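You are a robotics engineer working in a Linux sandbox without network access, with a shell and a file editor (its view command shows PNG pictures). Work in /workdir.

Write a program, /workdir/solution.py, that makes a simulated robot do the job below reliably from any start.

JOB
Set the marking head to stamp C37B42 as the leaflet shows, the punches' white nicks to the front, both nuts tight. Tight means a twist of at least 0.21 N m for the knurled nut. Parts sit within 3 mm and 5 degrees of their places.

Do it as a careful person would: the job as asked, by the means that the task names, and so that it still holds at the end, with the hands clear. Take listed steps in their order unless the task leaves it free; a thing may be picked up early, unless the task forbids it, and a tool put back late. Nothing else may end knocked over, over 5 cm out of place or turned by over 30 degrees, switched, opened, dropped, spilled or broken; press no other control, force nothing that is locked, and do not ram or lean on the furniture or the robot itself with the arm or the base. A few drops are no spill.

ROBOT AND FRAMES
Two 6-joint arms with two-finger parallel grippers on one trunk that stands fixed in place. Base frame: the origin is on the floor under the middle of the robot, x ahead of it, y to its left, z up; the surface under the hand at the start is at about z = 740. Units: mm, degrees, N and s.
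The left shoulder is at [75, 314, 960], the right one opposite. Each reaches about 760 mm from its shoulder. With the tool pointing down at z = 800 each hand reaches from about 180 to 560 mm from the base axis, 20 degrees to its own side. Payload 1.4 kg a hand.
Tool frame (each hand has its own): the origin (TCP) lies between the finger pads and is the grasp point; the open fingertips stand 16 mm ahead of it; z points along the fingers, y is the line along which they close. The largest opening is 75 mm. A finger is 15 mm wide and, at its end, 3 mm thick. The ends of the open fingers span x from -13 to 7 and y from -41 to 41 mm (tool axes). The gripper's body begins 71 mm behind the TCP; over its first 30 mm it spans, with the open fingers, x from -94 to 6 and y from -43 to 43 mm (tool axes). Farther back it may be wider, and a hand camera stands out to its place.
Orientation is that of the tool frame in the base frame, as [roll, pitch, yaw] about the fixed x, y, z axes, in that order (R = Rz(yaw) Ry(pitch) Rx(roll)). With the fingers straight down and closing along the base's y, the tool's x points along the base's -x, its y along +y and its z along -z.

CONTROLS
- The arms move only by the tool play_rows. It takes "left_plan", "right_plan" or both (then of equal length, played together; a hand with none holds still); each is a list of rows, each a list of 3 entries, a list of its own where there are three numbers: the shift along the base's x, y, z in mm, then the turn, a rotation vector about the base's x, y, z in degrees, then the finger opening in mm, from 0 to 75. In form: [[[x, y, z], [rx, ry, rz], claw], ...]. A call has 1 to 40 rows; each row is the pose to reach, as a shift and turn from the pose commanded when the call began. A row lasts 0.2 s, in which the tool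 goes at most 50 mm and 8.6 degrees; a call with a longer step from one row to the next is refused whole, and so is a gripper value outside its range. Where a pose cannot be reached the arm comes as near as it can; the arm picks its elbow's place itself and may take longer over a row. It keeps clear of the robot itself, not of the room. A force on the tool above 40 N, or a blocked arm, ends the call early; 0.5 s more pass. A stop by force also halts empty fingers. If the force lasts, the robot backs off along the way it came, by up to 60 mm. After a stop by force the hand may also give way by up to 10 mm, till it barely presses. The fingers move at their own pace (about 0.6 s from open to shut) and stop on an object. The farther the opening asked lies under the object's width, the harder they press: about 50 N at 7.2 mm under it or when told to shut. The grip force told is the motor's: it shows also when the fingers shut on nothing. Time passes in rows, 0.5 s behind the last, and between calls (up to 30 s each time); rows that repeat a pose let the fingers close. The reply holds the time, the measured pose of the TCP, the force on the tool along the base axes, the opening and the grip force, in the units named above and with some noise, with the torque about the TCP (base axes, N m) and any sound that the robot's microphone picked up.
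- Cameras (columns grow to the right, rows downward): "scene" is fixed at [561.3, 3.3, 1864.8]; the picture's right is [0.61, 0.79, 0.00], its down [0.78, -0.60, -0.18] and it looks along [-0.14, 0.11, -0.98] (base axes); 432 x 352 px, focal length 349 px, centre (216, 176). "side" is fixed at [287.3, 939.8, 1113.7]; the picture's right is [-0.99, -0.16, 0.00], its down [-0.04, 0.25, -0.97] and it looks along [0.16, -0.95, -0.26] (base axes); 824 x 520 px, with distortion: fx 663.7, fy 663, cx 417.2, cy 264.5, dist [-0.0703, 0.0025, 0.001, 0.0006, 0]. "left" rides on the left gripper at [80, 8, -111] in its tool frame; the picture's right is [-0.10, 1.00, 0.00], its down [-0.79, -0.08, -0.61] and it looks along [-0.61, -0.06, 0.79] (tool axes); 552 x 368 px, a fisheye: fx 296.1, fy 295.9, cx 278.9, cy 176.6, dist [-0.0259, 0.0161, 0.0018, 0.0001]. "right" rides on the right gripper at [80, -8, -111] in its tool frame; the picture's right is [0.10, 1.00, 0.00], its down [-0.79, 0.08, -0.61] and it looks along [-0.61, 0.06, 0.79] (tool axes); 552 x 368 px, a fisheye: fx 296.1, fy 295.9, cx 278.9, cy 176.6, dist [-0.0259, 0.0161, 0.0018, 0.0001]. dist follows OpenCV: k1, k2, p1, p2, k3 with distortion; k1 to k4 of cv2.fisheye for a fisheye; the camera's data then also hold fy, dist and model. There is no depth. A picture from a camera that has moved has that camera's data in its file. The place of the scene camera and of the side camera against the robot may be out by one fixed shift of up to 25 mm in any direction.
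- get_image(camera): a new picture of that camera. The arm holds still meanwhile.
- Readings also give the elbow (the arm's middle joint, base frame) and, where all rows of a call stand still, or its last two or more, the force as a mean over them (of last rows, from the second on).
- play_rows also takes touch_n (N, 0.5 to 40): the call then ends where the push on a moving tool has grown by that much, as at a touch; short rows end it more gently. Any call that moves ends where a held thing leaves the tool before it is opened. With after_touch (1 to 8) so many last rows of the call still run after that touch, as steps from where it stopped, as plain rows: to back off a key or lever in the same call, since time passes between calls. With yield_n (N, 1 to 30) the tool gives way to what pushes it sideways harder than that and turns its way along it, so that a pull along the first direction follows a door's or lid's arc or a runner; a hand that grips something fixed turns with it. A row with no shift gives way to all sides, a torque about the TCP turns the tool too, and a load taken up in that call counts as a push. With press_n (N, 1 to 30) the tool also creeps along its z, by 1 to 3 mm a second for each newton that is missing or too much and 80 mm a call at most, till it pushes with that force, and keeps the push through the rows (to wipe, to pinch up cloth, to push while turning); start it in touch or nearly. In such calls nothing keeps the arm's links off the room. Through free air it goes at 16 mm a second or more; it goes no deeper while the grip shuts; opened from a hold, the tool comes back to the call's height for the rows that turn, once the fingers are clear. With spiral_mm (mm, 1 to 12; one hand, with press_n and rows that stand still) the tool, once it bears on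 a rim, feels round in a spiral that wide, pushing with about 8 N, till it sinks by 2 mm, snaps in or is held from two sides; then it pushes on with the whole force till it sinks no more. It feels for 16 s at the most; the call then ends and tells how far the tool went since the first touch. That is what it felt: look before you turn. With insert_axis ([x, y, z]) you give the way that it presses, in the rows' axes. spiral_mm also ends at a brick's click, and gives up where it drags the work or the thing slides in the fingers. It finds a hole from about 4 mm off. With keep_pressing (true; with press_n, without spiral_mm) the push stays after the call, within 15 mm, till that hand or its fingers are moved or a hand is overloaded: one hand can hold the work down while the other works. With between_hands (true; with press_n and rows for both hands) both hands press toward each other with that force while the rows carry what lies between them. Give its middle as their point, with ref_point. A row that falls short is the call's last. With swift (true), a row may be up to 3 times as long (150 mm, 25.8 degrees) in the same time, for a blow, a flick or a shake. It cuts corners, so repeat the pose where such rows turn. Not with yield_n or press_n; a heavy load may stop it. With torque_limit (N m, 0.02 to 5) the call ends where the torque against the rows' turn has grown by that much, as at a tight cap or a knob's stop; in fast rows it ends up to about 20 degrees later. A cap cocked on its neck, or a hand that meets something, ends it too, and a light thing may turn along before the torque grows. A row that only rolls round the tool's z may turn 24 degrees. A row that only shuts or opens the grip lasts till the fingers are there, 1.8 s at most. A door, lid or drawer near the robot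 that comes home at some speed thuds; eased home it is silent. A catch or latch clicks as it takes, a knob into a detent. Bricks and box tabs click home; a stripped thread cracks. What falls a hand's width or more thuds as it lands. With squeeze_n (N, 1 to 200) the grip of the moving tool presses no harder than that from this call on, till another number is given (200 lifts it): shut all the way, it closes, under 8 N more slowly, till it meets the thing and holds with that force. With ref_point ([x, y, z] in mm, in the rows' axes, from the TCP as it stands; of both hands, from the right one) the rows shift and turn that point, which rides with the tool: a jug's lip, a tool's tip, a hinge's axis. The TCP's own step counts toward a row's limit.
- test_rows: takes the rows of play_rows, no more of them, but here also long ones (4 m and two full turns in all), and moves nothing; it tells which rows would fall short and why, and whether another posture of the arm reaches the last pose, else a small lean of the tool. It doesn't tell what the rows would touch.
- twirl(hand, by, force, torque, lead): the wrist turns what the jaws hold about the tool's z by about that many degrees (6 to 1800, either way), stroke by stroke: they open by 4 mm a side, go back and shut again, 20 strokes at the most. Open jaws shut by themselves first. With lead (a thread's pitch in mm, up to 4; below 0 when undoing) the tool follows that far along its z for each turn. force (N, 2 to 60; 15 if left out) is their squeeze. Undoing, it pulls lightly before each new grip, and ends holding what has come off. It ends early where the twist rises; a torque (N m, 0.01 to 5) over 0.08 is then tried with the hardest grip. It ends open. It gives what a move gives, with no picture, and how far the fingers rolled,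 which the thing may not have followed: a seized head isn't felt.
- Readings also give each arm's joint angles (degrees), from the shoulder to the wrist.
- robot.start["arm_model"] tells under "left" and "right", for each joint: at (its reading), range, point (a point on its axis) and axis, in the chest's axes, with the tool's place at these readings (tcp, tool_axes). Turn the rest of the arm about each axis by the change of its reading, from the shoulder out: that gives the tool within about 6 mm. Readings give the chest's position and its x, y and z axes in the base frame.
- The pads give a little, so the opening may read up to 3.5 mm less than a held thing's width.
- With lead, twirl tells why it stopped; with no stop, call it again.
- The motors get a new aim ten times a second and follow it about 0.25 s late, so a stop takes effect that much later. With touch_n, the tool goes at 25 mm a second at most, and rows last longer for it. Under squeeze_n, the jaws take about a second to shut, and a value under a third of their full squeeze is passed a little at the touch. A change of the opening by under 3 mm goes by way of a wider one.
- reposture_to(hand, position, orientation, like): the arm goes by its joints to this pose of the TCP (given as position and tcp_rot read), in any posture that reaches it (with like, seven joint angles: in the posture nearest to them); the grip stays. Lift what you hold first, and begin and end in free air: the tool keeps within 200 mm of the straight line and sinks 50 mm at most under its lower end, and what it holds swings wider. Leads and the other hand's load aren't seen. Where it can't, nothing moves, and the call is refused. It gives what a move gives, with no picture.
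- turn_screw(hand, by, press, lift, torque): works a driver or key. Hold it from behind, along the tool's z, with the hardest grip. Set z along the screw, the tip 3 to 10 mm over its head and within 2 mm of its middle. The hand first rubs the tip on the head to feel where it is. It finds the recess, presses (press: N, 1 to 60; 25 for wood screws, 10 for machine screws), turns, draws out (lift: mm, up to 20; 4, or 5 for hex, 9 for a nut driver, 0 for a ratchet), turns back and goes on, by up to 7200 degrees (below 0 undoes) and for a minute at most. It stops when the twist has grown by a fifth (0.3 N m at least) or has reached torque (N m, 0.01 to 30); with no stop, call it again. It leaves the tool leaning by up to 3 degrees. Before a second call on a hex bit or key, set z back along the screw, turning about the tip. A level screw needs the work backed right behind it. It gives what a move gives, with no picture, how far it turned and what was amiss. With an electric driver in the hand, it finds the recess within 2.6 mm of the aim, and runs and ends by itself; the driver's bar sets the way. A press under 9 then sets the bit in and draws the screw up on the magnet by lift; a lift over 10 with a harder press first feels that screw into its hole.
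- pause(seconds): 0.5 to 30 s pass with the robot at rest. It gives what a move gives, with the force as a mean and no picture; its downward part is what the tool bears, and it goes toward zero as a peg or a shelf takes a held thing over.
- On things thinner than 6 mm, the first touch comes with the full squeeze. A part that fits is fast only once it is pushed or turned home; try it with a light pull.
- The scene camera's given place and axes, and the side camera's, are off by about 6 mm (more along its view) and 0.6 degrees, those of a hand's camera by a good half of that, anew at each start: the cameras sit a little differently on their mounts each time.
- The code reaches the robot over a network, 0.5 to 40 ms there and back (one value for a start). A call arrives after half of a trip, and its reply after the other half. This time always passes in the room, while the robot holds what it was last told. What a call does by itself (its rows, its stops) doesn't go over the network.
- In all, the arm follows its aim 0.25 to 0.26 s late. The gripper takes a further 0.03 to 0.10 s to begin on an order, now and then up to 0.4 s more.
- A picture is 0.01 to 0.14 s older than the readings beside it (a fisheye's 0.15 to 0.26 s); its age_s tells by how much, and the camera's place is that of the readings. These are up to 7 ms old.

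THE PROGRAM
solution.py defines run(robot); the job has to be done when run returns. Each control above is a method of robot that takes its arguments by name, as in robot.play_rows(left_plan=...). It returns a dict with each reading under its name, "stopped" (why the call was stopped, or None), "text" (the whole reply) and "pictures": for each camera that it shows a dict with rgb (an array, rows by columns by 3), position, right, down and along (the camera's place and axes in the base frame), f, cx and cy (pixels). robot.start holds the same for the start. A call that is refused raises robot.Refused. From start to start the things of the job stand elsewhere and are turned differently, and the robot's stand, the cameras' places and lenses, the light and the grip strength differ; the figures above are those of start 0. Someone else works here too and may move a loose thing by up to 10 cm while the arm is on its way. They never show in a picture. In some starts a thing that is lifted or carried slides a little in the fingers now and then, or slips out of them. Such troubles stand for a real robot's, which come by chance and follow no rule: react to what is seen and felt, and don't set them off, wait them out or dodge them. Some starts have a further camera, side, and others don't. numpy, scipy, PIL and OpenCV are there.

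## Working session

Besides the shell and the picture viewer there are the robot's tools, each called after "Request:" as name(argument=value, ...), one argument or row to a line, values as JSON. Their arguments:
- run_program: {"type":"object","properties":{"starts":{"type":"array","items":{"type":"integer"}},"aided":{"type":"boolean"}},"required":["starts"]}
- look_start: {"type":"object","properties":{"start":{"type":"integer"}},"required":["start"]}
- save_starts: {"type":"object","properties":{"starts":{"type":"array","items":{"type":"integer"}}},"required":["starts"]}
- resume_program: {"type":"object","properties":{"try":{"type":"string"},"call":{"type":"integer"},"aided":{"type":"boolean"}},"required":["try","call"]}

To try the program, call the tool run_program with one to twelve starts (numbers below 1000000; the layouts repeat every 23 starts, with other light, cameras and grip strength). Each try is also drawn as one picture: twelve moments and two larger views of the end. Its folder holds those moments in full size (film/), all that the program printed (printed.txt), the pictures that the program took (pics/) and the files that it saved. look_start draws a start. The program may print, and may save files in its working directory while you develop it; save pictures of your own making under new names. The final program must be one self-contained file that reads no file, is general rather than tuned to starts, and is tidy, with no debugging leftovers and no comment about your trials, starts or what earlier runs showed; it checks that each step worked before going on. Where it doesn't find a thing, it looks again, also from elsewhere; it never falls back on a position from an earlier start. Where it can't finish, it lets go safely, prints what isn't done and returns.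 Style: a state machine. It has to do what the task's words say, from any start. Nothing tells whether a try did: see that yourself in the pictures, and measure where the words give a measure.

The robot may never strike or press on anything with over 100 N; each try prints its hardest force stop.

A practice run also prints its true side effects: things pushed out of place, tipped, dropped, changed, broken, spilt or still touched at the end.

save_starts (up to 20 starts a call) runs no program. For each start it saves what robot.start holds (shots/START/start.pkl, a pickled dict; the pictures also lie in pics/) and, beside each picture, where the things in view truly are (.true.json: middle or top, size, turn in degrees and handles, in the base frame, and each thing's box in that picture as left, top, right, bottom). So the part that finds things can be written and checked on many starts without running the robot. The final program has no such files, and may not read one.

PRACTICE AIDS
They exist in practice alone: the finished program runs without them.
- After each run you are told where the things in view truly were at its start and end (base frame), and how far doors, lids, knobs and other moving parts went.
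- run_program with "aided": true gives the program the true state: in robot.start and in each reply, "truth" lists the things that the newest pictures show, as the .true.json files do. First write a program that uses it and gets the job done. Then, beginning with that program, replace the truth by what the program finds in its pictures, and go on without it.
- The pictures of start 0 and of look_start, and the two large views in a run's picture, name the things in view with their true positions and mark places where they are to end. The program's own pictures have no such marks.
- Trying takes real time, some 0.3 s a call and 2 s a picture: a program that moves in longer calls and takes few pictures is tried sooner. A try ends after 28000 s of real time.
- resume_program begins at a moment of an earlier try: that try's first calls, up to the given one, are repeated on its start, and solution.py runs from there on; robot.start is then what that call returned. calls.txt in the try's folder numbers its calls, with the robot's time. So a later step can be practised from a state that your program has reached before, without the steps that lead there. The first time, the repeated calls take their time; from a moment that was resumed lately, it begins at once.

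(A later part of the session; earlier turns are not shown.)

```bash
cd /workdir && cat src/c_parts.py src/d_arm.py
```

```text
# --------------------------------------------------------------- the parts
# A part's frame lies in the middle of its underside, x along its length to the
# robot's right, y away from the robot. Models take the camera's place in that frame.

CODE = 'C37B42'
TABLE = 740.0
HEAD_TOP = 65.9
POCKET_DEPTH = 20.0
POCKETS = [shift((2.5 - i) * 19.6, 0, HEAD_TOP) for i in range(len(CODE))]  # from right to left
STUDS = [shift(82, 0, HEAD_TOP), shift(-82, 0, HEAD_TOP)]
STUD_HEIGHT = 33.2
BLOCK_DEPTH = 12.0
BLOCK_PLACES = [shift(x, y, 8) for y in (-26, 26) for x in span(80, 40)]
REST_HEIGHT = 14.0
PUNCH_HEIGHT, SLEEVE_HEIGHT, PLATE_HEIGHT, NUT_HEIGHT = 44.0, 16.0, 8.0, 14.6
LEAFLET_LEAN = turn(0, 60)
SIDE_WALL = 620.0  # from the bolted head to the bench's right end


def unhidden(edges, kind, eye, pose=np.eye(4)):
    hidden = [solid.hides(eye, edges.points) for solid in solids_of(kind, pose)]
    return edges[~np.any(hidden, axis=0)]


def head_model(eye, filled=0):
    parts = [box_edges(98, 26, 34.4, HEAD_TOP, (24, 8, 4), ANY, eye),
             box_edges(74.3, 60, 0, 11.6, (14, 12, 2), BLUE, eye)]
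    parts += [rectangle(8.4, 10.4, 0, (4, 4), DARK).moved(pocket) for pocket in POCKETS[filled:]]
    parts += [flanks(4, 0, 29, 8, ANY, eye - place_of(stud)).moved(stud) for stud in STUDS]
    return unhidden(joined(parts), 'head', eye)


def block_model(eye):
    return joined([box_edges(105, 55, 0, 20, (24, 12, 3), YELLOW, eye)]
                  + [rectangle(10, 12, BLOCK_DEPTH, (4, 3), DARK).moved(place) for place in BLOCK_PLACES])


def punch_outline(eye):
    return box_edges(8, 10, 0, 42, (6, 7, 14), DARK, eye, crease=0)


def punch_model(eye):
    body = punch_outline(eye)
    nick = [line((-7, -10, z), (7, -10, z), 5, inward, LIGHT) for z, inward in ((35.4, EZ), (38.2, -EZ))]
    return joined([body[body.points[:, 2] < 39]] + (nick if unit(eye)[1] < -0.3 else []))


def plate_model(eye):
    return joined([box_edges(98, 24, 0, PLATE_HEIGHT, (30, 8, 1), YELLOW, eye, crease=0.3),
                   rectangle(58.8, 12, PLATE_HEIGHT, (20, 4), ANY)]
                  + [circle(4.5, PLATE_HEIGHT, 12, DARK).moved(shift(x, 0, 0)) for x in (-82, 82)])


def ring_model(eye, radius, bore, low, high, bevel, tint):
    parts = [flanks(radius, low, high - bevel, int(high - low) // 3 + 2, tint, eye)]
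    for size, z, facing in ((radius - bevel, high, eye[2] > high), (radius, low, eye[2] < low)):
        rim = circle(size, z, 36, tint)
        near = rim.inward @ unit(eye * [1, 1, 0]) < 0
        parts += [rim[~near], circle(size, z, 36, ANY, 0.5)[near], circle(bore, z, 14, DARK)] if facing else [rim[near]]
    return joined(parts)


def sleeve_model(eye):
    return ring_model(eye, 11, 4.4, 0, SLEEVE_HEIGHT, 0, RED)


def nut_model(eye):
    knurl, collar = ring_model(eye, 14.7, 4.25, 5.8, NUT_HEIGHT, 1.0, ANY), ring_model(eye, 9, 4.25, 0, 5.8, 0, ANY)
    return unhidden(joined([knurl, collar]), 'nut', eye)


def leaflet_model(eye):
    return rectangle(210, 150, 0, (50, 36), LIGHT).moved(LEAFLET_LEAN @ shift(0, 150, 0))


MODELS = {'head': head_model, 'block': block_model, 'punch': punch_model, 'plate': plate_model,
          'sleeve': sleeve_model, 'nut': nut_model, 'leaflet': leaflet_model}


def solids_of(kind, pose):
    if kind == 'head':
        return ([Solid(pose, 98, 26, 34.4, HEAD_TOP), Solid(pose, 74.3, 60, 0, 11.6), Solid(pose, 22, 22, 0, 40, True)]
                + [Solid(pose @ stud, 4, 4, -2, STUD_HEIGHT, True) for stud in STUDS]
                + [Solid(pose @ shift(SIDE_WALL + 300, 0, 0), 300, 900, -100, 900)])
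    if kind == 'rest':
        return [Solid(pose, 74, 6, 0, 8)] + [Solid(pose @ shift(x, 0, 0), 6, 36, 0, REST_HEIGHT) for x in (-68, 68)]
    if kind == 'leaflet':
        return [Solid(pose @ LEAFLET_LEAN @ shift(0, 150, 0), 210, 150, -40, 0),
                Solid(pose @ shift(0, 100, 0), 210, 100, -10, 3)]
    if kind == 'nut':
        return [Solid(pose, 14.7, 14.7, 5.8, NUT_HEIGHT, True), Solid(pose, 9, 9, 0, 7, True)]
    sizes = {'block': (105, 55, 0, 20), 'punch': (8, 10, 0, 43), 'plate': (98, 24, 0, PLATE_HEIGHT),
             'sleeve': (11, 11, 0, SLEEVE_HEIGHT, True)}
    return [Solid(pose, *sizes[kind])]


@functools.cache
def corners_of(kind):
    box = lattice((-1, 1), (-1, 1), (-1, 1))
    drum = np.vstack(apply(turn(2, np.arange(0, 360, 45)), lattice([1], [0], (-1, 1))))
    return np.vstack([apply(solid.pose, solid.half * (drum if solid.rounded else box))
                      for solid in solids_of(kind, np.eye(4))[:1 if kind == 'head' else None]])


def middle_of(kind, pose):
    return apply(pose, corners_of(kind)[:16]).mean(-2)


def rested(kind, pose):
    """The pose(s) shifted so that the part's middle lies over the origin, and its lowest point at z = 0."""
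    offset = middle_of(kind, pose)
    offset[..., 2] = apply(pose, corners_of(kind))[..., 2].min(-1)
    return shift(-offset) @ pose


def squared(kind, pose):
    """The pose laid flat on the side that is nearly down; a sleeve and the plate are alike both ways up."""
    if kind in ('sleeve', 'plate') and pose[2, 2] < 0:
        pose = pose @ shift(2 * middle_of(kind, np.eye(4))) @ turn(0, 180)
    if kind in ('sleeve', 'nut'):
        pose = pose @ turn(2, np.degrees(np.arctan2(pose[2, 1], pose[2, 0])))
    axis = np.abs(pose[2, :3]).argmax()
    tilt = np.degrees(np.cross(pose[:3, axis] * np.sign(pose[2, axis]), EZ))
    middle = shift(middle_of(kind, pose))
    return middle @ pose_of(np.r_[0, 0, 0, tilt]) @ inverse(middle) @ pose if norm(tilt) < (3 if kind == 'plate' else 12) else pose


def attitudes(kind):
    """The ways in which a fallen part may come to lie, as far as its outline tells them apart."""
    half, full = turn(2, np.arange(0, 180, 15)), turn(2, np.arange(0, 360, 20))
    return rested(kind, {'punch': np.vstack([half, half @ turn(0, 90), half @ turn(1, 90)]),
                         'sleeve': np.vstack([turn(0, [0]), half @ turn(0, 90)]),
                         'nut': np.vstack([turn(0, [0, 180]), full @ turn(0, 90)]),
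                         'plate': turn(2, np.arange(0, 180, 5))}[kind])


# --------------------------------------------------- finding parts on the bench

BENCH_X, BENCH_Y = (220, 860), (-620, 540)


def lying(kind, x, y, yaw=-90.0):
    return shift(x, y, TABLE + REST_HEIGHT * (kind == 'plate')) @ turn(2, yaw)


class BenchMap:
    """A view spread out on the bench, with its colours as log ratios to the bench's own."""

    def __init__(self, view, height, step, solids):
        self.step = step
        self.xs, self.ys = np.arange(*BENCH_X, step), np.arange(*BENCH_Y, step)
        seen = [view.shows(lattice(self.xs, [y], [TABLE + height]), solids) for y in self.ys[::2]]
        self.seen = np.repeat(seen, 2, axis=0)[:len(self.ys)]
        colour = np.log(view.flat(np.float32(view.rgb), shift(0, 0, TABLE + height), self.xs, self.ys) + 12)
        greenish = self.seen & (2 * colour[..., 1] - colour[..., 0] - colour[..., 2] > 0.06)
        colour -= np.median(colour[greenish] if greenish.any() else colour.reshape(-1, 3), axis=0)
        self.light = colour.mean(2)
        self.red, self.blue = colour[..., 0] - colour[..., 1], colour[..., 2] - colour[..., 1]

    def response(self, image, inside, around):
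        return cv2.filter2D(np.float32(image), -1, np.float32(inside / inside.sum() - around / around.sum()))

    def bar_response(self, image, half_x, half_y, yaw):
        x, y = np.meshgrid(*[span(135, self.step)] * 2)
        local = np.abs(np.stack([x, y], -1) @ turn(2, yaw)[:2, :2])
        beyond = (local - [half_x, half_y]).max(-1)
        return self.response(image * self.seen, beyond < 0, (beyond > 3) & (beyond < 15))

    def disc_response(self, image, inner, outer):
        radius = np.hypot(*np.meshgrid(*[span(max(inner + outer), self.step)] * 2))
        return self.response(image, *((radius >= low) & (radius <= high) for low, high in (inner, outer)))

    def peaks(self, response, least, apart, count):
        response = np.where(self.seen, response, -np.inf)
        for _ in range(count):
            row, column = np.unravel_index(response.argmax(), response.shape)
            if response[row, column] < least:
                return
            yield row, column
            response[np.hypot(self.ys[:, None] - self.ys[row], self.xs - self.xs[column]) < apart] = -np.inf


def ramp(values, low, high):
    return np.clip((values - low) / (high - low), 0, 1)


LYING_SPREAD = (15, 15, 0.5, 0.2, 0.2, 8)


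def spot_leaflet(view):
    fit = view.search(leaflet_model, lying('leaflet', 780, -30),
                      lattice(span(140, 10), span(300, 12), [0], [0], [0], span(24, 3)), LYING_SPREAD, tries=8)
    return fit.pose if fit.good(0.4, 40) else None


def spot_bar(view, kind, solids):
    """The pose of the head, the block or the plate anywhere on the bench, or None."""
    bench = BenchMap(view, 18, 4, solids)
    if kind == 'head':
        image, half = ramp(bench.blue, 0.12, 0.3), (80, 64)
    elif kind == 'block':
        image, half = ramp(bench.red, 0.12, 0.28) * (bench.blue < 0.1), (105, 55)
    else:
        image, half = ramp(bench.red - bench.blue, 0.2, 0.7) * ramp(-bench.blue, 0.05, 0.3), (98, 24)
    yaws = np.arange(-175, 0, 10)
    responses = np.array([bench.bar_response(image, *half, yaw) for yaw in yaws])
    nudges = lattice(span(24, 4), span(24, 4), [0], [0], [0], span(24 if kind == 'head' else 9, 3))
    best, best_merit = None, 0.0
    for row, column in bench.peaks(responses.max(0), 0.1, 70, 3):
        guess = lying(kind, bench.xs[column], bench.ys[row], yaws[responses[:, row, column].argmax()])
        fit = view.search(MODELS[kind], guess, nudges, LYING_SPREAD, solids, blur=1.5)
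        merit = fit.share * responses[:, row, column].max()
        if fit.good(0.35, 40) and merit > best_merit:
            best, best_merit = upright(fit.pose), merit
    return best


def spot_small(view, kind, solids):
    """The poses of what looks like punches, sleeves or nuts anywhere on the bench, the likeliest first."""
    bench = BenchMap(view, 13, 2, solids)
    bare = cv2.blur(np.float32(np.hypot(bench.red, bench.blue) < 0.09), (31, 31))
    if kind == 'punch':
        response, least = bench.disc_response(ramp(-bench.light, 0.15, 0.9) * bench.seen, (0, 10), (30, 38)), 0.2
    elif kind == 'sleeve':
        redness = ramp(bench.red + np.minimum(bench.blue, 0), 0.15, 0.6)
        response, least = bench.disc_response(redness, (0, 10), (17, 24)), 0.15
    else:
        grey = bench.disc_response((bench.red + bench.blue).clip(-0.3, 0.3), (0, 13), (19, 26))
        coloured = cv2.blur(np.abs(bench.red - bench.blue), (11, 11))
        hole = bench.disc_response(bench.light, (7, 11), (0, 3.5))
        response, least = np.sqrt(grey.clip(0) * hole.clip(0, 0.5)) * (coloured < 0.25), 0.06
    return [lying(kind, bench.xs[column], bench.ys[row])
            for row, column in bench.peaks(response * ramp(bare, 0.08, 0.36), least, 24, 4)]


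def spot(view, kind, solids):
    """The poses at which a view shows things of a kind, the likeliest first."""
    if kind in ('punch', 'sleeve', 'nut'):
        return spot_small(view, kind, solids)
    pose = spot_leaflet(view) if kind == 'leaflet' else spot_bar(view, kind, solids)
    return [] if pose is None else [pose]


# ------------------------------------------------------------ reading punches

SIGNS = '1234578BCH'
LABEL = shift(0, -10, 27.9) @ turn(0, 90)  # on a punch's front, below the nick
DIE = shift(0, 0, 42.8) @ np.diag([-1.05, 1.28, 1, 1])  # the mirrored, taller sign on its top
PUNCH_FLIPS = shift(0, 0, 21) @ np.array([np.eye(4), turn(0, 180), turn(1, 180), turn(2, 180)]) @ shift(0, 0, -21)
LABEL_CORNERS = np.array([[-5, -6, 0], [5, -6, 0], [5, 6, 0], [-5, 6, 0]], float)


def sign_template(sign):
    """A sign in bold strokes, two pixels to the mm."""
    canvas = np.zeros((160, 160), np.uint8)
    cv2.putText(canvas, sign, (20, 130), cv2.FONT_HERSHEY_SIMPLEX, 4, 255, 18)
    if sign == '1':
        cv2.line(canvas, (38, 130), (90, 130), 255, 18)
    x, y, width, height = cv2.boundingRect(canvas)
    size = 22 if sign.isalpha() else 18, 25
    strokes = cv2.resize(np.float32(canvas[y:y + height, x:x + width]), size, interpolation=cv2.INTER_AREA)
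    return cv2.GaussianBlur(np.pad(strokes, 1), (0, 0), 1.2, borderType=cv2.BORDER_CONSTANT)


def sign_scores(view, face, solids, signs=SIGNS):
    """How much a punch's face looks like each of the signs; all 0 where it is hidden."""
    slant = face[:3, 2] @ unit(place_of(view.pose) - place_of(face))
    if slant < 0.3 or not view.shows(apply(face, LABEL_CORNERS), solids).all():
        return np.zeros(len(signs))
    patch = view.flat(np.float32(view.rgb.min(2)), face, span(8, 0.5), -span(9, 0.5))
    bold = min(np.log(patch[6:-6, 6:-6] + 10).std() / 0.12, 1) + 0.01
    return bold * np.array([cv2.matchTemplate(patch, sign_template(sign), cv2.TM_CCOEFF_NORMED).max() for sign in signs])


def agreement(view, pose, sign, solids):
    """Above 0 where the visible faces of a punch at this pose bear the sign, below 0 where they don't."""
    scores = np.concatenate([sign_scores(view, pose @ face, solids, sign) for face in (LABEL, DIE)])
    return ((scores - [0.45, 0.25]) * [1, 0.5])[scores != 0].sum()


# ---------------------------------------------------------------- the hands

WIDE_OPEN = 75.0
FINGER_HEEL = np.array([6, 0, 16.5])  # the fingertip's corner on the camera's side
# The fingers' outlines as the hand camera sees them, from the root over the tip; y counts from the pad.
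FINGER_OUTLINES = np.array([
    [[3.1, 25.5, -63.4], [5.6, 23.7, -49.5], [5.9, 7.7, -11.4], [5.6, 2.9, 16.3],
     [4.4, 0.3, 17.2], [-8.8, -0.2, 13.3], [-55.3, 2.4, -39.8]],
    [[5.6, 25.4, -58.9], [5.9, 25.1, -53.3], [5.8, 7.6, -11.3], [5.5, 2.8, 16.5],
     [4.4, 0.2, 17.0], [-7.9, -0.3, 14.5], [-54.9, 2.2, -40.1]]])


def finger_outlines(hand, gap):
    for outline, s in zip(FINGER_OUTLINES, (SIDE[hand], -SIDE[hand])):
        yield s, (outline + gap / 2 * EY) * [1, s, 1]


def finger_edges(hand, gap):
    side = SIDE[hand]
    parts = [line((7.8, side * (gap / 2 - 31), -64.3), (7.8, side * (gap / 2 - 14), -64.3), 10, -EZ, DARK)]
    for s, corners in finger_outlines(hand, gap):
        inward = (-s * EY, -s * EY, -s * EY, -EZ, s * EY, s * EY)
        parts += [line(*piece, DARK) for piece in zip(corners, corners[1:], (3, 14, 12, 2, 4, 16), inward)]
    return joined(parts)


def hand_points(gap):
    """Points on the fingers, the gripper's body, the wrist and the camera, in the tool's frame."""
    points = []
    for z in (16.5, 13, 9, 4, -2, -10, -20, -30, -40, -50, -60, -70):
        front = np.interp(z, (-60, -42, 16.5), (-94, -57, -8))
        thick = np.interp(z, (-50, -11.4, 16.5), (25, 7.7, 3))
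        across = np.array([-gap / 2 - thick, -gap / 2, gap / 2, gap / 2 + thick])
        points.append(lattice(np.linspace(front, 6, 5), across, [z]))
    points.append(lattice(np.linspace(-94, 6, 6), span(43, 21.5), [-72, -100]))
    points.append(lattice([-100, -44, -8], [-40, 0, 40], [-140, -190]))
    points.append(lattice(np.linspace(0, 70, 8), [-12, 0, 12], [-112]))
    points.append(apply(shift(88, 0, -120) @ turn(1, -37), lattice(span(13, 13), span(26, 8.7), span(13, 13))))
    return np.vstack(points)


def grasp(heel, yaw, lean):
    """The tool's pose in a part's frame: leaning back about the closing line, its lowest point as high as heel."""
    behind = -7.5 * np.cos(np.radians(1.5 * np.asarray(lean)))
    return shift(heel) @ turn(2, 90 + np.asarray(yaw)) @ shift(behind, 0, 0) @ turn(1, -lean) @ TOOL_DOWN @ shift(-FINGER_HEEL)


def clearance(tools, points, solids, scale=1.0):
    """For each tool pose, the least distance of its points from the bench and the solids, each in its scale."""
    placed = apply(tools, points)
    least = ((placed[..., 2] - TABLE) / scale).min(-1)
    middles = apply(tools, np.array([[0, 0, -80.0]]))
    for solid in solids:
        if solid.distance(middles).min() < 260:
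            least = np.minimum(least, (solid.distance(placed) / scale).min(-1))
    return least


# ----------------------------------------------------------------- the arms

STIFFNESS = np.radians([80, 80, 80, 10, 10, 10])  # N m per degree between command and reading
FLEX = np.array([0.09, 0.05, 0.09, 0.4, 0.4, 0.4])  # degrees per N m between reading and link
STICTION = np.array([0.3, 0.8, -0.6, 0.45, 0.5, 0.4])  # degrees of command that friction swallows
LINK_MASSES = ((1, 1.2, (0, 0, 130)), (2, 0.85, (120, 0, 50)), (3, 0.45, (50, 0, -55)),
               (4, 0.35, (0, 0, 0)), (6, 0.7, (-40, 0, -95)))
SETTLING = (2.2, 1.8, 1.4, 1.1, 0.8, 0.5, 0.0)


class Trouble(Exception):
    """A step went wrong."""


class Arm:
    """One soft arm. Its commands carry a small tremor that keeps the joints from sticking."""

    def __init__(self, robot, hand):
        self.robot, self.hand = robot, hand
        self.offsets = np.zeros(6)  # link angles less readings, found with the camera
        self.lead = np.zeros(6)  # commands less readings at rest
        self.mount = None  # the camera in the tool's frame
        self.held, self.grip = None, None  # the held thing, and its pose in the tool's frame
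        self.weight, self.weight_at = 0.0, np.zeros(3)
        self.opening = WIDE_OPEN
        self.read(robot.start)
        self.command, self.command_known = self.reading, False
        self.aim, self.effort = self.q, np.zeros(6)

    def read(self, reply):
        """Takes the readings; the tool's pose refines the coarser joint angles."""
        hand = self.hand
        self.gap = reply[f'{hand}_finger_gap']
        self.reading = shift(reply[f'{hand}_position'])
        self.reading[:3, :3] = Rotation.from_euler('xyz', reply[f'{hand}_tcp_rot'], degrees=True).as_matrix()
        q = np.delete(reply[f'{hand}_joint angles'], 2)
        tool, (points, axes) = forward(hand, q), joint_axes(hand, q)
        slopes = np.hstack([0.4 * np.radians(np.cross(axes, place_of(tool) - points)), axes, np.eye(6)]).T
        misfit = np.r_[between(tool, self.reading) * [0.4, 0.4, 0.4, 1, 1, 1], np.zeros(6)]
        self.q = q + np.linalg.lstsq(slopes, misfit, rcond=None)[0]

    def torques(self, q, force, at):
        """Joint torques of a force at a point given in the tool's frame."""
        points, axes = joint_axes(self.hand, q)
        levers = np.cross(axes, apply(forward(self.hand, q), np.array([at], float)) - points) / 1000
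        return (levers * np.asarray(force)[..., None, :]).sum(-1)

    def bending(self, q):
        """How far the links stand from the readings."""
        frames, (points, axes) = links(self.hand, q), joint_axes(self.hand, q)
        torque = self.torques(q, -self.weight * EZ, self.weight_at)
        for link, mass, centre in LINK_MASSES:
            levers = np.cross(axes, apply(frames[link], np.array([centre], float)) - points) / 1000
            torque[..., :link + 1] -= 9.81 * mass * levers[..., :link + 1, 2]
        return self.offsets + FLEX * torque

    def tool_at(self, q):
        return forward(self.hand, q + self.bending(q))

    def tool(self):
        return self.tool_at(self.q)

    def part(self):
        return self.tool() @ self.grip

    def joints_for(self, tools):
        q = solve_joints(self.hand, tools)[0]
        return q - self.bending(q - self.offsets)

    def room(self, tools):
        """Degrees left to the nearest joint limit or to a straight elbow."""
        q, spare = solve_joints(self.hand, tools)
        q = q - self.offsets
        return np.minimum(np.minimum(q - JOINT_LOW, JOINT_HIGH - q).min(-1), (q[..., 2] - 19) / 2.5 + np.minimum(spare, 0))

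    def take_command(self):
        """Makes the commanded pose known, by naming it outright. Needs free air."""
        if not self.command_known:
            pose = forward(self.hand, self.aim + self.lead + self.effort)
            angles = Rotation.from_matrix(pose[:3, :3]).as_euler('xyz', degrees=True)
            self.read(self.robot.reposture_to(hand=self.hand, position=place_of(pose).tolist(), orientation=angles.tolist(),
                                              like=np.insert(self.q, 2, 0).tolist()))
            self.command, self.command_known = pose, True

    def play(self, path, tremor=0.0, torque=0.0, opening=None):
        """Follows joint angles, a row each, bearing the load and exerting the joint torques."""
        path = np.asarray(path)
        efforts = (self.torques(path, self.weight * EZ, self.weight_at) + torque) / STIFFNESS
        swing = (np.asarray(tremor) * (-1.0) ** np.arange(len(path), 0, -1))[:, None] * STICTION
        poses = forward(self.hand, np.clip(path + self.lead + efforts - swing, JOINT_LOW + 1, JOINT_HIGH - 1))
        openings = np.broadcast_to(self.opening if opening is None else opening, len(path))
        self.aim, self.effort, self.opening = path[-1], efforts[-1], float(openings[-1])
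        for first in range(0, len(poses), 40):
            piece = poses[first:first + 40]
            rows = [[step[:3].tolist(), step[3:].tolist(), float(gap)]
                    for step, gap in zip(between(self.command, piece), openings[first:])]
            reply = self.robot.play_rows(**{f'{self.hand}_plan': rows})
            self.read(reply)
            self.command = piece[-1]
            if reply['stopped'] or 'out of reach' in reply['text']:
                self.command, self.command_known = self.reading, False
                self.aim, self.effort = self.q, np.zeros(6)
                raise Trouble(f"the {self.hand} arm stopped: {reply['stopped'] or 'out of reach'}")

    def line_to(self, tool, step):
        """Joint angles along the straight way from the present aim to a tool pose."""
        if self.room(tool) < 1.5:
            raise Trouble(f'the {self.hand} arm cannot reach')
        start = self.tool_at(self.aim)
        way = between(start, tool)
        count = int(max(norm(way[:3]) / step, norm(way[3:]) / min(step, 5.0)) + 1)
        return self.joints_for(nudged(start, np.arange(1, count + 1)[:, None] / count * way))

    def glide(self, tool, step=6.0, tremor=1.0):
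        """Goes straight to a tool pose and comes to rest there."""
        path = self.line_to(tool, step)
        self.play(np.vstack([path] + [path[-1]] * 4), tremor * np.r_[np.ones(len(path)), 1.2, 0.9, 0.6, 0])

    def miss(self):
        """The way from the aim to the tool's place."""
        return place_of(self.tool()) - place_of(self.tool_at(self.aim))

    def twist(self):
        """The torque against a clockwise turn about the vertical, from how far the soft wrist lags."""
        lag = between(self.tool_at(self.aim + self.lead), self.tool())[5]
        return max(STIFFNESS[5] * (lag - 1.4 * STICTION[5]), 0.0)

    def settle(self, tool, across=1.2, upward=3.0, tries=3):
        """Goes straight to a tool pose in free air, and tries again till the tool is that near to it."""
        for _ in range(tries):
            path = self.line_to(tool, 8.0)[:-1]
            self.play(np.vstack([path] + [self.joints_for(tool)] * len(SETTLING)), np.r_[np.ones(len(path)), SETTLING])
            self.lead = 0.9 * self.lead + 0.25 * np.clip(self.aim - self.q, -1, 1)
            if norm(self.miss()[:2]) < across and abs(self.miss()[2]) < upward:
                return

    def press(self, tools, force, at):
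        """Goes to the first of the tool poses and follows them, bearing down on a point of the tool's frame."""
        way_in, poses = self.line_to(tools[0], 2.0), self.joints_for(tools)
        path = np.vstack([way_in, poses] + [poses[-1]] * 3)
        share = np.clip((np.arange(len(path)) - len(way_in) + 1) / 4, 0, 1)[:, None]
        self.play(path, np.r_[np.full(len(path) - 3, 1.2), 0.9, 0.6, 0], share * self.torques(path, -force * EZ, at))

    def set_fingers(self, opening):
        self.play([self.aim] * 3, opening=opening)

    def hold(self, thing, grip=None, weight=0.0, middle=None):
        """Notes what the hand now holds, or with None that it is empty."""
        self.held, self.weight, self.lead = thing, weight, np.zeros(6)
        if thing:
            self.grip, self.weight_at = grip, middle

    def carry(self, path, opening=None):
        """Follows joint waypoints, starting and stopping gently."""
        fine = np.vstack([np.linspace(a, b, 20) for a, b in zip(path, path[1:])])
        tools = forward(self.hand, fine)
        steps = between(tools[:-1], tools[1:])
        rows = np.r_[0, np.cumsum(np.maximum(norm(steps[:, :3]) / 36, norm(steps[:, 3:]) / 7.5) + 1e-6)]
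        share = np.linspace(0, 1, int(1.35 * rows[-1]) + 3)[1:]
        eased = rows[-1] * (share - 0.05 * np.sin(2 * np.pi * share))
        self.play(np.transpose([np.interp(eased, rows, angles) for angles in fine.T]), opening=opening)

    def picture(self):
        """The hand camera's view, without the gripper. Pictures come late, so the arm rests first."""
        self.read(self.robot.pause(seconds=0.5))
        view = View(self.robot.get_image(camera=self.hand)['pictures'][self.hand])
        if self.mount is None:
            self.find_mount(view)
        view.pose = self.mount
        covered = np.zeros_like(view.free)
        shapes = [np.vstack([corners, [[-94, corners[-1, 1], -62], [6, corners[-1, 1], -66]]])
                  for _, corners in finger_outlines(self.hand, self.gap)]
        for shape in shapes + [lattice([-94, 8], span(60, 15), [-62, -140])]:
            cv2.fillConvexPoly(covered, cv2.convexHull(np.int32(view.project(shape) + 0.5)), 255)
        view.free[cv2.dilate(covered, np.ones((7, 7))) > 0] = 0
        view.pose = self.tool() @ self.mount
        return view

    def find_mount(self, view):
        """Finds how the camera sits on the hand, from the open fingers' outline."""
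        view.pose = inverse(self.reading) @ view.pose
        lens = shift(place_of(view.pose))
        edges = finger_edges(self.hand, self.gap).moved(inverse(lens))
        fit = view.search(lambda eye: edges, lens, lattice(span(12, 1.5), span(9, 1.5), span(12, 3), [0], [0], [0]),
                          (4, 4, 4, 0.15, 0.15, 0.15))
        if not fit.good(0.7):
            raise Trouble(f'the {self.hand} camera does not show its fingers')
        self.mount = lens @ inverse(fit.pose) @ view.pose
```

```bash
cd /workdir && cat src/e_cell.py
```

```text
# -------------------------------------------------------------- the work cell

RAISING = np.array([0, -1, 0.35, 0, 0, 0])  # joint motion that lifts the hand
PARKED = np.array([-21.0, -12, 108, 84, 90, -21])
ROBOT_BASE = Solid(np.eye(4), 180, 450, 600, 860)
# How far a fit may stray from what is expected: three shifts and three turns.
LOOSE = (6, 6, 6, 2, 2, 2)
CLOSE = (2.5, 2.5, 2, 0.4, 0.4, 0.5)
LEVEL = (6, 6, 3, 0.7, 0.7, 3)
FALLEN = (6, 6, 2, 6, 6, 8)
SEATED = (0.3, 0.3, 3, 1, 1, 1)
GRIPPED = (1, 1, 1, 1.5, 1.5, 1.5)
FIRM = (0.15, 0.15, 0.15, 0.2, 0.2, 0.2)


class Thing:
    def __init__(self, kind, pose, on=None):
        self.kind, self.pose, self.name = kind, pose, kind
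        self.on = on  # the thing that it goes with: a punch's block, the rest's plate
        self.seen = False  # by a hand camera, where it lies now
        self.fallen = False  # it may lie in any attitude
        self.seat = None  # its pose in the head's frame, once it is fitted
        self.home = False  # seen to be down on its seat

    def solids(self):
        return solids_of(self.kind, self.pose)

    def middle(self):
        return middle_of(self.kind, self.pose)


class Cell:
    """The two arms, and what is known of the things on the bench."""

    def __init__(self, robot):
        self.robot = robot
        self.arms = [Arm(robot, hand) for hand in SIDE]
        self.things = []
        self.head = self.last_handled = None
        self.sightings = []
        self.scene_shift = np.zeros(3)  # what the overhead camera's given place is out by

    def all(self, kind):
        return [thing for thing in self.things if thing.kind == kind]

    def solids(self, *but):
        but += tuple(arm.held for arm in self.arms)
        return [ROBOT_BASE] + [solid for thing in self.things if thing not in but for solid in thing.solids()]

    def move_head(self, pose):
        self.head.pose = pose
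        for thing in self.things:
            if thing.seat is not None:
                thing.pose = pose @ thing.seat

    def lift_off(self, part):
        part.on, part.seen = None, False
        for thing in self.things:
            if thing.on is part:
                thing.on = None

    def free_place(self, part, y):
        """A pose on the bench near the robot, about that far to its left, clear of other things."""
        places = lattice(np.arange(330, 430, 10), y + span(200, 10), [TABLE + 10])
        free = np.min([solid.distance(places) for solid in self.solids(part)], axis=0)
        wanted = 130 if part.kind == 'plate' else 80
        best = places[(3 * np.minimum(free, wanted) - norm(places[:, :2] - [360, y])).argmax()]
        return shift(*best[:2], self.head.pose[2, 3])

    # ---- moving about

    def ease(self, arm, tools, gap, rise, solids):
        """How well an arm can work at tool poses and rise from them: 1 at best, below 0 not at all."""
        ease = np.minimum((np.minimum(arm.room(tools), arm.room(shift(0, 0, rise) @ tools) + 1) - 4) / 12, 1)
        points = hand_points(gap)
        scale = 1 + 0.015 * np.maximum(norm((points - FINGER_HEEL) * [1, 0, 1]) - 15, 0)
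        for height in (0, rise / 2):
            chosen = ease > 0
            if chosen.any():
                free = clearance(shift(0, 0, height) @ tools[chosen], points, solids, scale)
                ease[chosen] = np.minimum(ease[chosen], (free - 1) / 2.5)
        return ease

    def in_sight(self, arm, tools, part):
        """Whether the hand's camera has a free view of a part from the tool pose(s)."""
        eyes = place_of(tools @ arm.mount)
        marks = apply(part.pose, corners_of(part.kind))
        marks = marks[marks[:, 2] >= part.middle()[2]]
        near = [solid for solid in self.solids(part) if solid.distance(part.middle()) < 200]
        hidden = [np.any([solid.hides(mark, eyes.reshape(-1, 3)) for solid in near + [ROBOT_BASE]], axis=0)
                  for mark in marks]
        return np.mean(hidden, axis=0).reshape(eyes.shape[:-1]) < (0.2 if part.kind in ('sleeve', 'nut') else 0.6)

    def body(self, arm, gap):
        """Points on the hand and on what it holds."""
        points = [hand_points(gap)]
        if arm.held:
            for solid in solids_of(arm.held.kind, arm.grip):
                points.append(apply(solid.pose, lattice(*(np.linspace(-h, h, int(h / 5) + 2) for h in solid.half))))
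        return np.vstack(points)

    def route(self, arm, goal, opening):
        """Joint waypoints to the goal, lifted as far as is needed to pass everything."""
        body, solids = np.vstack([self.body(arm, arm.gap), hand_points(opening)]), self.solids()
        ends = arm.tool_at(np.array([arm.aim, goal]))
        at_ends = clearance(ends, body, solids)
        best, least = None, np.inf
        for up, down in sorted(itertools.product((0, 5, 10, 17), repeat=2), key=sum):
            path = [arm.aim, arm.aim + up * RAISING, goal + down * RAISING, goal]
            tools = arm.tool_at(np.vstack([np.linspace(a, b, int(np.abs(b - a).max() / 2.5) + 2)
                                           for a, b in zip(path, path[1:])]))
            wanted = np.minimum((at_ends - 2 + 0.2 * norm(place_of(tools)[:, None] - place_of(ends))).min(1), 28)
            free = clearance(tools, body, solids)
            lacking = max((wanted - free).max(), 0)
            if lacking + 0.2 * (up + down) < least and free.min() >= min(at_ends.min() - 3, 8):
                best, least = path, lacking + 0.2 * (up + down)
                if lacking < 1:
                    break
        if best is None:
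            raise Trouble(f'no free way for the {arm.hand} hand')
        return best

    def travel(self, arm, goal, opening=None):
        """Takes an arm to joint angles; the other arm makes room first."""
        if goal is not PARKED:
            self.park(next(other for other in self.arms if other is not arm))
        if opening is not None and clearance(arm.tool(), hand_points(opening), self.solids()) < 5:
            arm.carry([arm.aim, arm.aim + 4 * RAISING])
        arm.carry(self.route(arm, goal, arm.gap if opening is None else opening), opening)
        if norm(arm.miss()) > 30:
            raise Trouble(f'the {arm.hand} hand is held back')
        arm.take_command()

    def back_out(self, arm):
        """Frees empty fingers and lifts a hand that is down among the things."""
        if clearance(arm.tool(), self.body(arm, arm.gap), self.solids()) < 15:
            arm.aim = arm.q
            if not arm.held:
                arm.set_fingers(max(arm.opening, min(arm.gap + 6, WIDE_OPEN)))
            above = shift(0, 0, 35) @ arm.tool()
            arm.glide(above if arm.room(above) > 2 else arm.tool_at(arm.q + 5 * RAISING), 4)

    def park(self, arm):
        if np.abs(arm.aim - PARKED).max() > 0.5:
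            self.travel(arm, PARKED, None if arm.held else WIDE_OPEN)

    def reach(self, arm, tool, opening=None):
        self.travel(arm, arm.joints_for(tool), opening)
        arm.settle(tool, 4.0, 6.0, tries=2)

    def viewpoints(self, thing, margin=30, arms=None):
        """Arms and tool poses that show a thing beyond the fingertips, from a few different sides."""
        yaw, lean, far = lattice(span(80, 10), np.arange(-10, 56, 5), (190, 220, 260, 320)).T
        aimed = [80, 0, -111] + far[:, None] * unit(np.array([-0.34, 0, 0.94]))
        tools = shift(thing.middle()) @ turn(2, yaw) @ turn(1, -lean) @ TOOL_DOWN @ shift(-aimed)
        options = []
        for arm in arms or self.arms:
            cost = np.abs(lean) + 0.15 * (np.abs(yaw) + far) + 60 * ~self.in_sight(arm, tools, thing)
            cost -= 0.02 * SIDE[arm.hand] * thing.middle()[1]
            options += [(cost[i], i, arm) for i in np.flatnonzero(arm.room(tools) > 6)]
        body, solids, used = hand_points(WIDE_OPEN), self.solids(), []
        for _, i, arm in sorted(options, key=lambda option: option[:2]):
            if all(abs(yaw[i] - other) >= 30 for other in used) and clearance(tools[i], body, solids) > margin:
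                used.append(yaw[i])
                yield arm, tools[i]

    def reading_places(self, block):
        """Arms and tool poses that show the fronts of the punches in the block."""
        for x in (0, 40, -40, 20, -20):
            tools = block.pose @ grasp((x, -26, 72), 0, np.arange(20, 50, 2.0))
            for tool, arm in itertools.product(tools, self.arms):
                if arm.room(tool) > 6 and clearance(tool, hand_points(WIDE_OPEN), self.solids()) > 15:
                    yield arm, tool
                    break

    # ---- finding things

    def overviews(self):
        """Views of the whole bench: from overhead, then from the hands, piece by piece."""
        for arm in self.arms:
            self.park(arm)
        view = View(self.robot.get_image(camera='scene')['pictures']['scene'])
        view.pose = shift(self.scene_shift) @ view.pose
        yield view
        for arm, heading, (upper, elbow, wrist) in itertools.product(self.arms, (35, 0), ((0, 95, 75), (20, 70, 70))):
            self.travel(arm, np.array([heading, upper, elbow, wrist, 90.0, 0]), WIDE_OPEN)
            yield arm.picture()

    def seek(self, name):
        """A loose thing of that name, seen from near by: where it is thought to be, or else anywhere."""
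        known = [thing for thing in self.things if thing.name == name and thing.seat is None]
        known.sort(key=lambda thing: (not thing.fallen, thing is not self.last_handled, thing.pose[1, 3]))
        for thing in known:
            if (not thing.fallen and (thing.on or thing).seen) or self.confirm(thing):
                return thing
        thing = known[0] if known else Thing(name, lying(name, 0, 0))
        self.things = [other for other in self.things if other not in known] + [thing]
        mark = thing.on or thing
        last_known = mark.pose
        for view in self.overviews():
            for pose in spot(view, mark.kind, self.solids(mark, *self.riders(mark))):
                self.move(mark, pose)
                if self.confirm(thing):
                    return thing
        self.move(mark, last_known)
        raise Trouble(f'the {name} is not in sight')

    def confirm(self, thing):
        """Looks for a thing around its supposed place, and on the way for its neighbours."""
        for arm, tool in itertools.islice(self.viewpoints(thing), 3 if thing.fallen else 2):
            self.reach(arm, tool, WIDE_OPEN)
            view = arm.picture()
            if self.rummage(arm, view, thing) if thing.fallen else self.locate(arm, view, thing, 30):
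                for other in self.things:
                    loose = other.kind in ('block', 'plate', 'sleeve', 'nut') and other.seat is None
                    if loose and not (other.seen or other.fallen) and norm(other.middle() - thing.middle()) < 170:
                        self.locate(arm, view, other, 15)
                return True
        return False

    def riders(self, thing):
        return [other for other in self.things if other.on is thing]

    def move(self, thing, pose):
        for rider in self.riders(thing):
            rider.pose = pose @ inverse(thing.pose) @ rider.pose
        thing.pose = pose

    def locate(self, arm, view, thing, unsure):
        """Finds a loose thing in a hand's view, near where it is thought to be."""
        if thing.on:
            return self.locate(arm, view, thing.on, unsure)
        model, ring = MODELS[thing.kind], thing.kind in ('sleeve', 'nut')
        others = self.solids(thing, *self.riders(thing))
        nudges = lattice(span(unsure, 2.5), span(unsure, 2.5), [0], [0], [0], [0] if ring else span(unsure / 5, 2))
        fit = view.search(model, thing.pose, nudges, LEVEL, others)
        for rider in self.riders(thing):
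            others += solids_of(rider.kind, fit.pose @ inverse(thing.pose) @ rider.pose)
        fit = view.fit(model, fit.pose, LEVEL, others)
        thing.seen = fit.good(0.55 if ring or thing.kind == 'punch' else 0.7, 25) and not self.taken(thing, fit.pose)
        say('locate', thing.name, unsure, fit.share, fit.count, between(thing.pose, fit.pose))  # DEV
        if thing.seen:
            if thing.kind == 'block':
                fit.pose = self.learn(arm, view, fit, False)
            self.move(thing, nudged(thing.pose, between(thing.pose, fit.pose) * [1, 1, 1, 0, 0, 1]))
        return thing.seen

    def taken(self, thing, poses):
        """Whether another thing of that kind is known to be at the pose(s)."""
        twins = [other.middle() for other in self.all(thing.kind)
                 if other is not thing and (other.seen or other.on or other.seat is not None)]
        return (norm(middle_of(thing.kind, poses)[..., None, :] - np.reshape(twins, (-1, 3))) < 14).any(-1)

    def rummage(self, arm, view, part):
        """Finds a fallen part in a hand's view: back in the block, or in any attitude on whatever is there."""
        if part.on and self.locate(arm, view, part.on, 15):
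            evidence = agreement(view, part.pose, part.name[-1], self.solids(part))
            say('in block', evidence)  # DEV
            if evidence >= 0:
                part.fallen = evidence == 0
                return not part.fallen
        self.lift_off(part)
        others, (x, y, _) = self.solids(part), part.middle()
        floor = shift(x, y, self.head.pose[2, 3] - 1)
        spots = lattice(span(72, 4), span(72, 4), [0], [0], [0], [0])
        nudges = [spots]
        for solid in others:
            height = solid.pose[2, 3] - floor[2, 3]
            if height < 100 and solid.half[0] > 5:
                under = solid.distance(apply(floor, spots[:, :3] + height * EZ)) < (25 if part.kind == 'plate' else 3)
                nudges.append(spots[under] + [0, 0, height + solid.half[2], 0, 0, 0])
        nudges, model = np.vstack(nudges), punch_outline if part.kind == 'punch' else MODELS[part.kind]
        fits = [view.search(model, pose, nudges[~self.taken(part, nudged(pose, nudges))], FALLEN, others, tries=3)
                for pose in floor @ attitudes(part.kind)]
        fits.append(view.fit(model, part.pose, FALLEN, others))
        fit = max(fits, key=lambda fit: (not self.taken(part, fit.pose)) * fit.share
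                  * (fit.count / len(model(view.eye(fit.pose)))) ** 0.5)
        part.seen = fit.good(0.72, 0.6 * len(model(view.eye(fit.pose)))) and not self.taken(part, fit.pose)
        if part.seen and part.kind == 'punch':
            evidence = [agreement(view, pose, part.name[-1], others) for pose in fit.pose @ PUNCH_FLIPS]
            say('flips', evidence)  # DEV
            part.seen, fit.pose = max(evidence) >= 0, fit.pose @ PUNCH_FLIPS[np.argmax(evidence)]
        say('rummage', part.name, part.seen, fit.share, fit.count, middle_of(part.kind, fit.pose), lean_of(fit.pose), yaw_of(fit.pose)); _note(view, model, fit, others)  # DEV
        if part.seen:
            part.pose, part.fallen = squared(part.kind, fit.pose), False
        return part.seen

    # ---- sighting the head, and calibrating

    def meet_head(self, arm):
        """Sights the head from two sides with an arm that is not calibrated yet."""
        sighted = 0
        for _, tool in self.viewpoints(self.head, 40, [arm]):
            self.reach(arm, tool)
            sighted += self.sight_head(arm, arm.picture(), 12 if sighted else 45)
            say('head', sighted, FITS[-1][4:6], six_of(self.head.pose))  # DEV
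            if sighted == 2:
                return
        if not sighted:
            raise Trouble(f'the {arm.hand} camera does not show the head')

    def head_model(self, eye):
        """The head as far as it is set; the fitted plate hides much of it, and stands in for that."""
        edges = head_model(eye, sum(punch.seat is not None for punch in self.all('punch')))
        for plate in self.all('plate'):
            if plate.home:
                cover = plate_model(apply(inverse(plate.seat), eye[None])[0]).moved(plate.seat)
                edges = joined([unhidden(edges, 'plate', eye, plate.seat), cover])
        return edges

    def screens(self, arm, *but):
        """What may hide an edge from an arm's camera."""
        held = solids_of(arm.held.kind, arm.part()) if arm.held and arm.held not in but else []
        return self.solids(*but) + held

    def sight_head(self, arm, view, unsure=6.0):
        """Finds the head in a view and learns from it; False if it is not seen."""
        solids = self.screens(arm, self.head)
        fit = view.fit(self.head_model, self.head.pose, CLOSE, solids) if unsure < 10 else Fit(None)
        if not fit.good(0.8, 40):
            nudges = lattice(span(unsure + 6, 4), span(unsure + 6, 4), span(min(unsure, 12), 6), [0], [0], span(4, 4))
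            found = view.search(self.head_model, self.head.pose, nudges, LOOSE, solids, blur=3, tries=6)
            fit = max(fit, view.fit(self.head_model, found.pose, LOOSE, solids), key=lambda fit: fit.share)
        if not fit.good(0.72 if unsure < 10 else 0.6, 40) or lean_of(fit.pose) > (2.5 if unsure < 10 else 12):
            say('NOHEAD', fit.share, fit.count, lean_of(fit.pose))  # DEV
            return False
        self.move_head(self.learn(arm, view, fit, True))
        return True

    def learn(self, arm, view, fit, is_head):
        """Refines the joint offsets with a sighting of a thing on the bench; gives its pose as now reckoned."""
        seen = inverse(view.pose) @ fit.pose
        doubt = np.array([0.6, 0.6, 0.6, 0.12, 0.12, 0.12] if is_head else [1e5, 1e5, 0.6, 0.15, 0.15, 1e5])
        weight = np.linalg.inv(np.linalg.inv(fit.information + 1e-4 * np.eye(6)) + np.diag(doubt ** 2))
        self.sightings.append((arm, arm.q + arm.bending(arm.q) - arm.offsets, arm.mount @ seen, np.linalg.cholesky(weight).T))
        self.calibrate()
        view.pose = arm.tool() @ arm.mount
        return view.pose @ seen

    def calibrate(self):
        """Least squares for both arms' joint offsets: the head stands still, and the bench is level."""
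        def misfits(x):
            head = shift(x[12], x[13], TABLE + x[14]) @ turn(2, x[15])
            parts = [x[:12] / np.tile([0.5, 0.8, 0.8, 2.5, 2.5, 2.5], 2), x[14:15] / 4]
            for arm, offsets in zip(self.arms, (x[:6], x[6:12])):
                own = [sighting[1:] for sighting in self.sightings if sighting[0] is arm]
                if own:
                    q, seen, weight = map(np.array, zip(*own))
                    misfit = np.einsum('nij,nj->ni', weight, between(head, forward(arm.hand, q + offsets) @ seen))
                    parts.append((misfit / (1 + (norm(misfit)[:, None] / 6) ** 2) ** 0.25).ravel())
            return np.concatenate(parts)

        x = np.r_[self.arms[0].offsets, self.arms[1].offsets, place_of(self.head.pose)[:2], 0, yaw_of(self.head.pose)]
        x = least_squares(misfits, x, max_nfev=25, ftol=1e-4).x
        self.arms[0].offsets, self.arms[1].offsets = x[:6], x[6:12]
```

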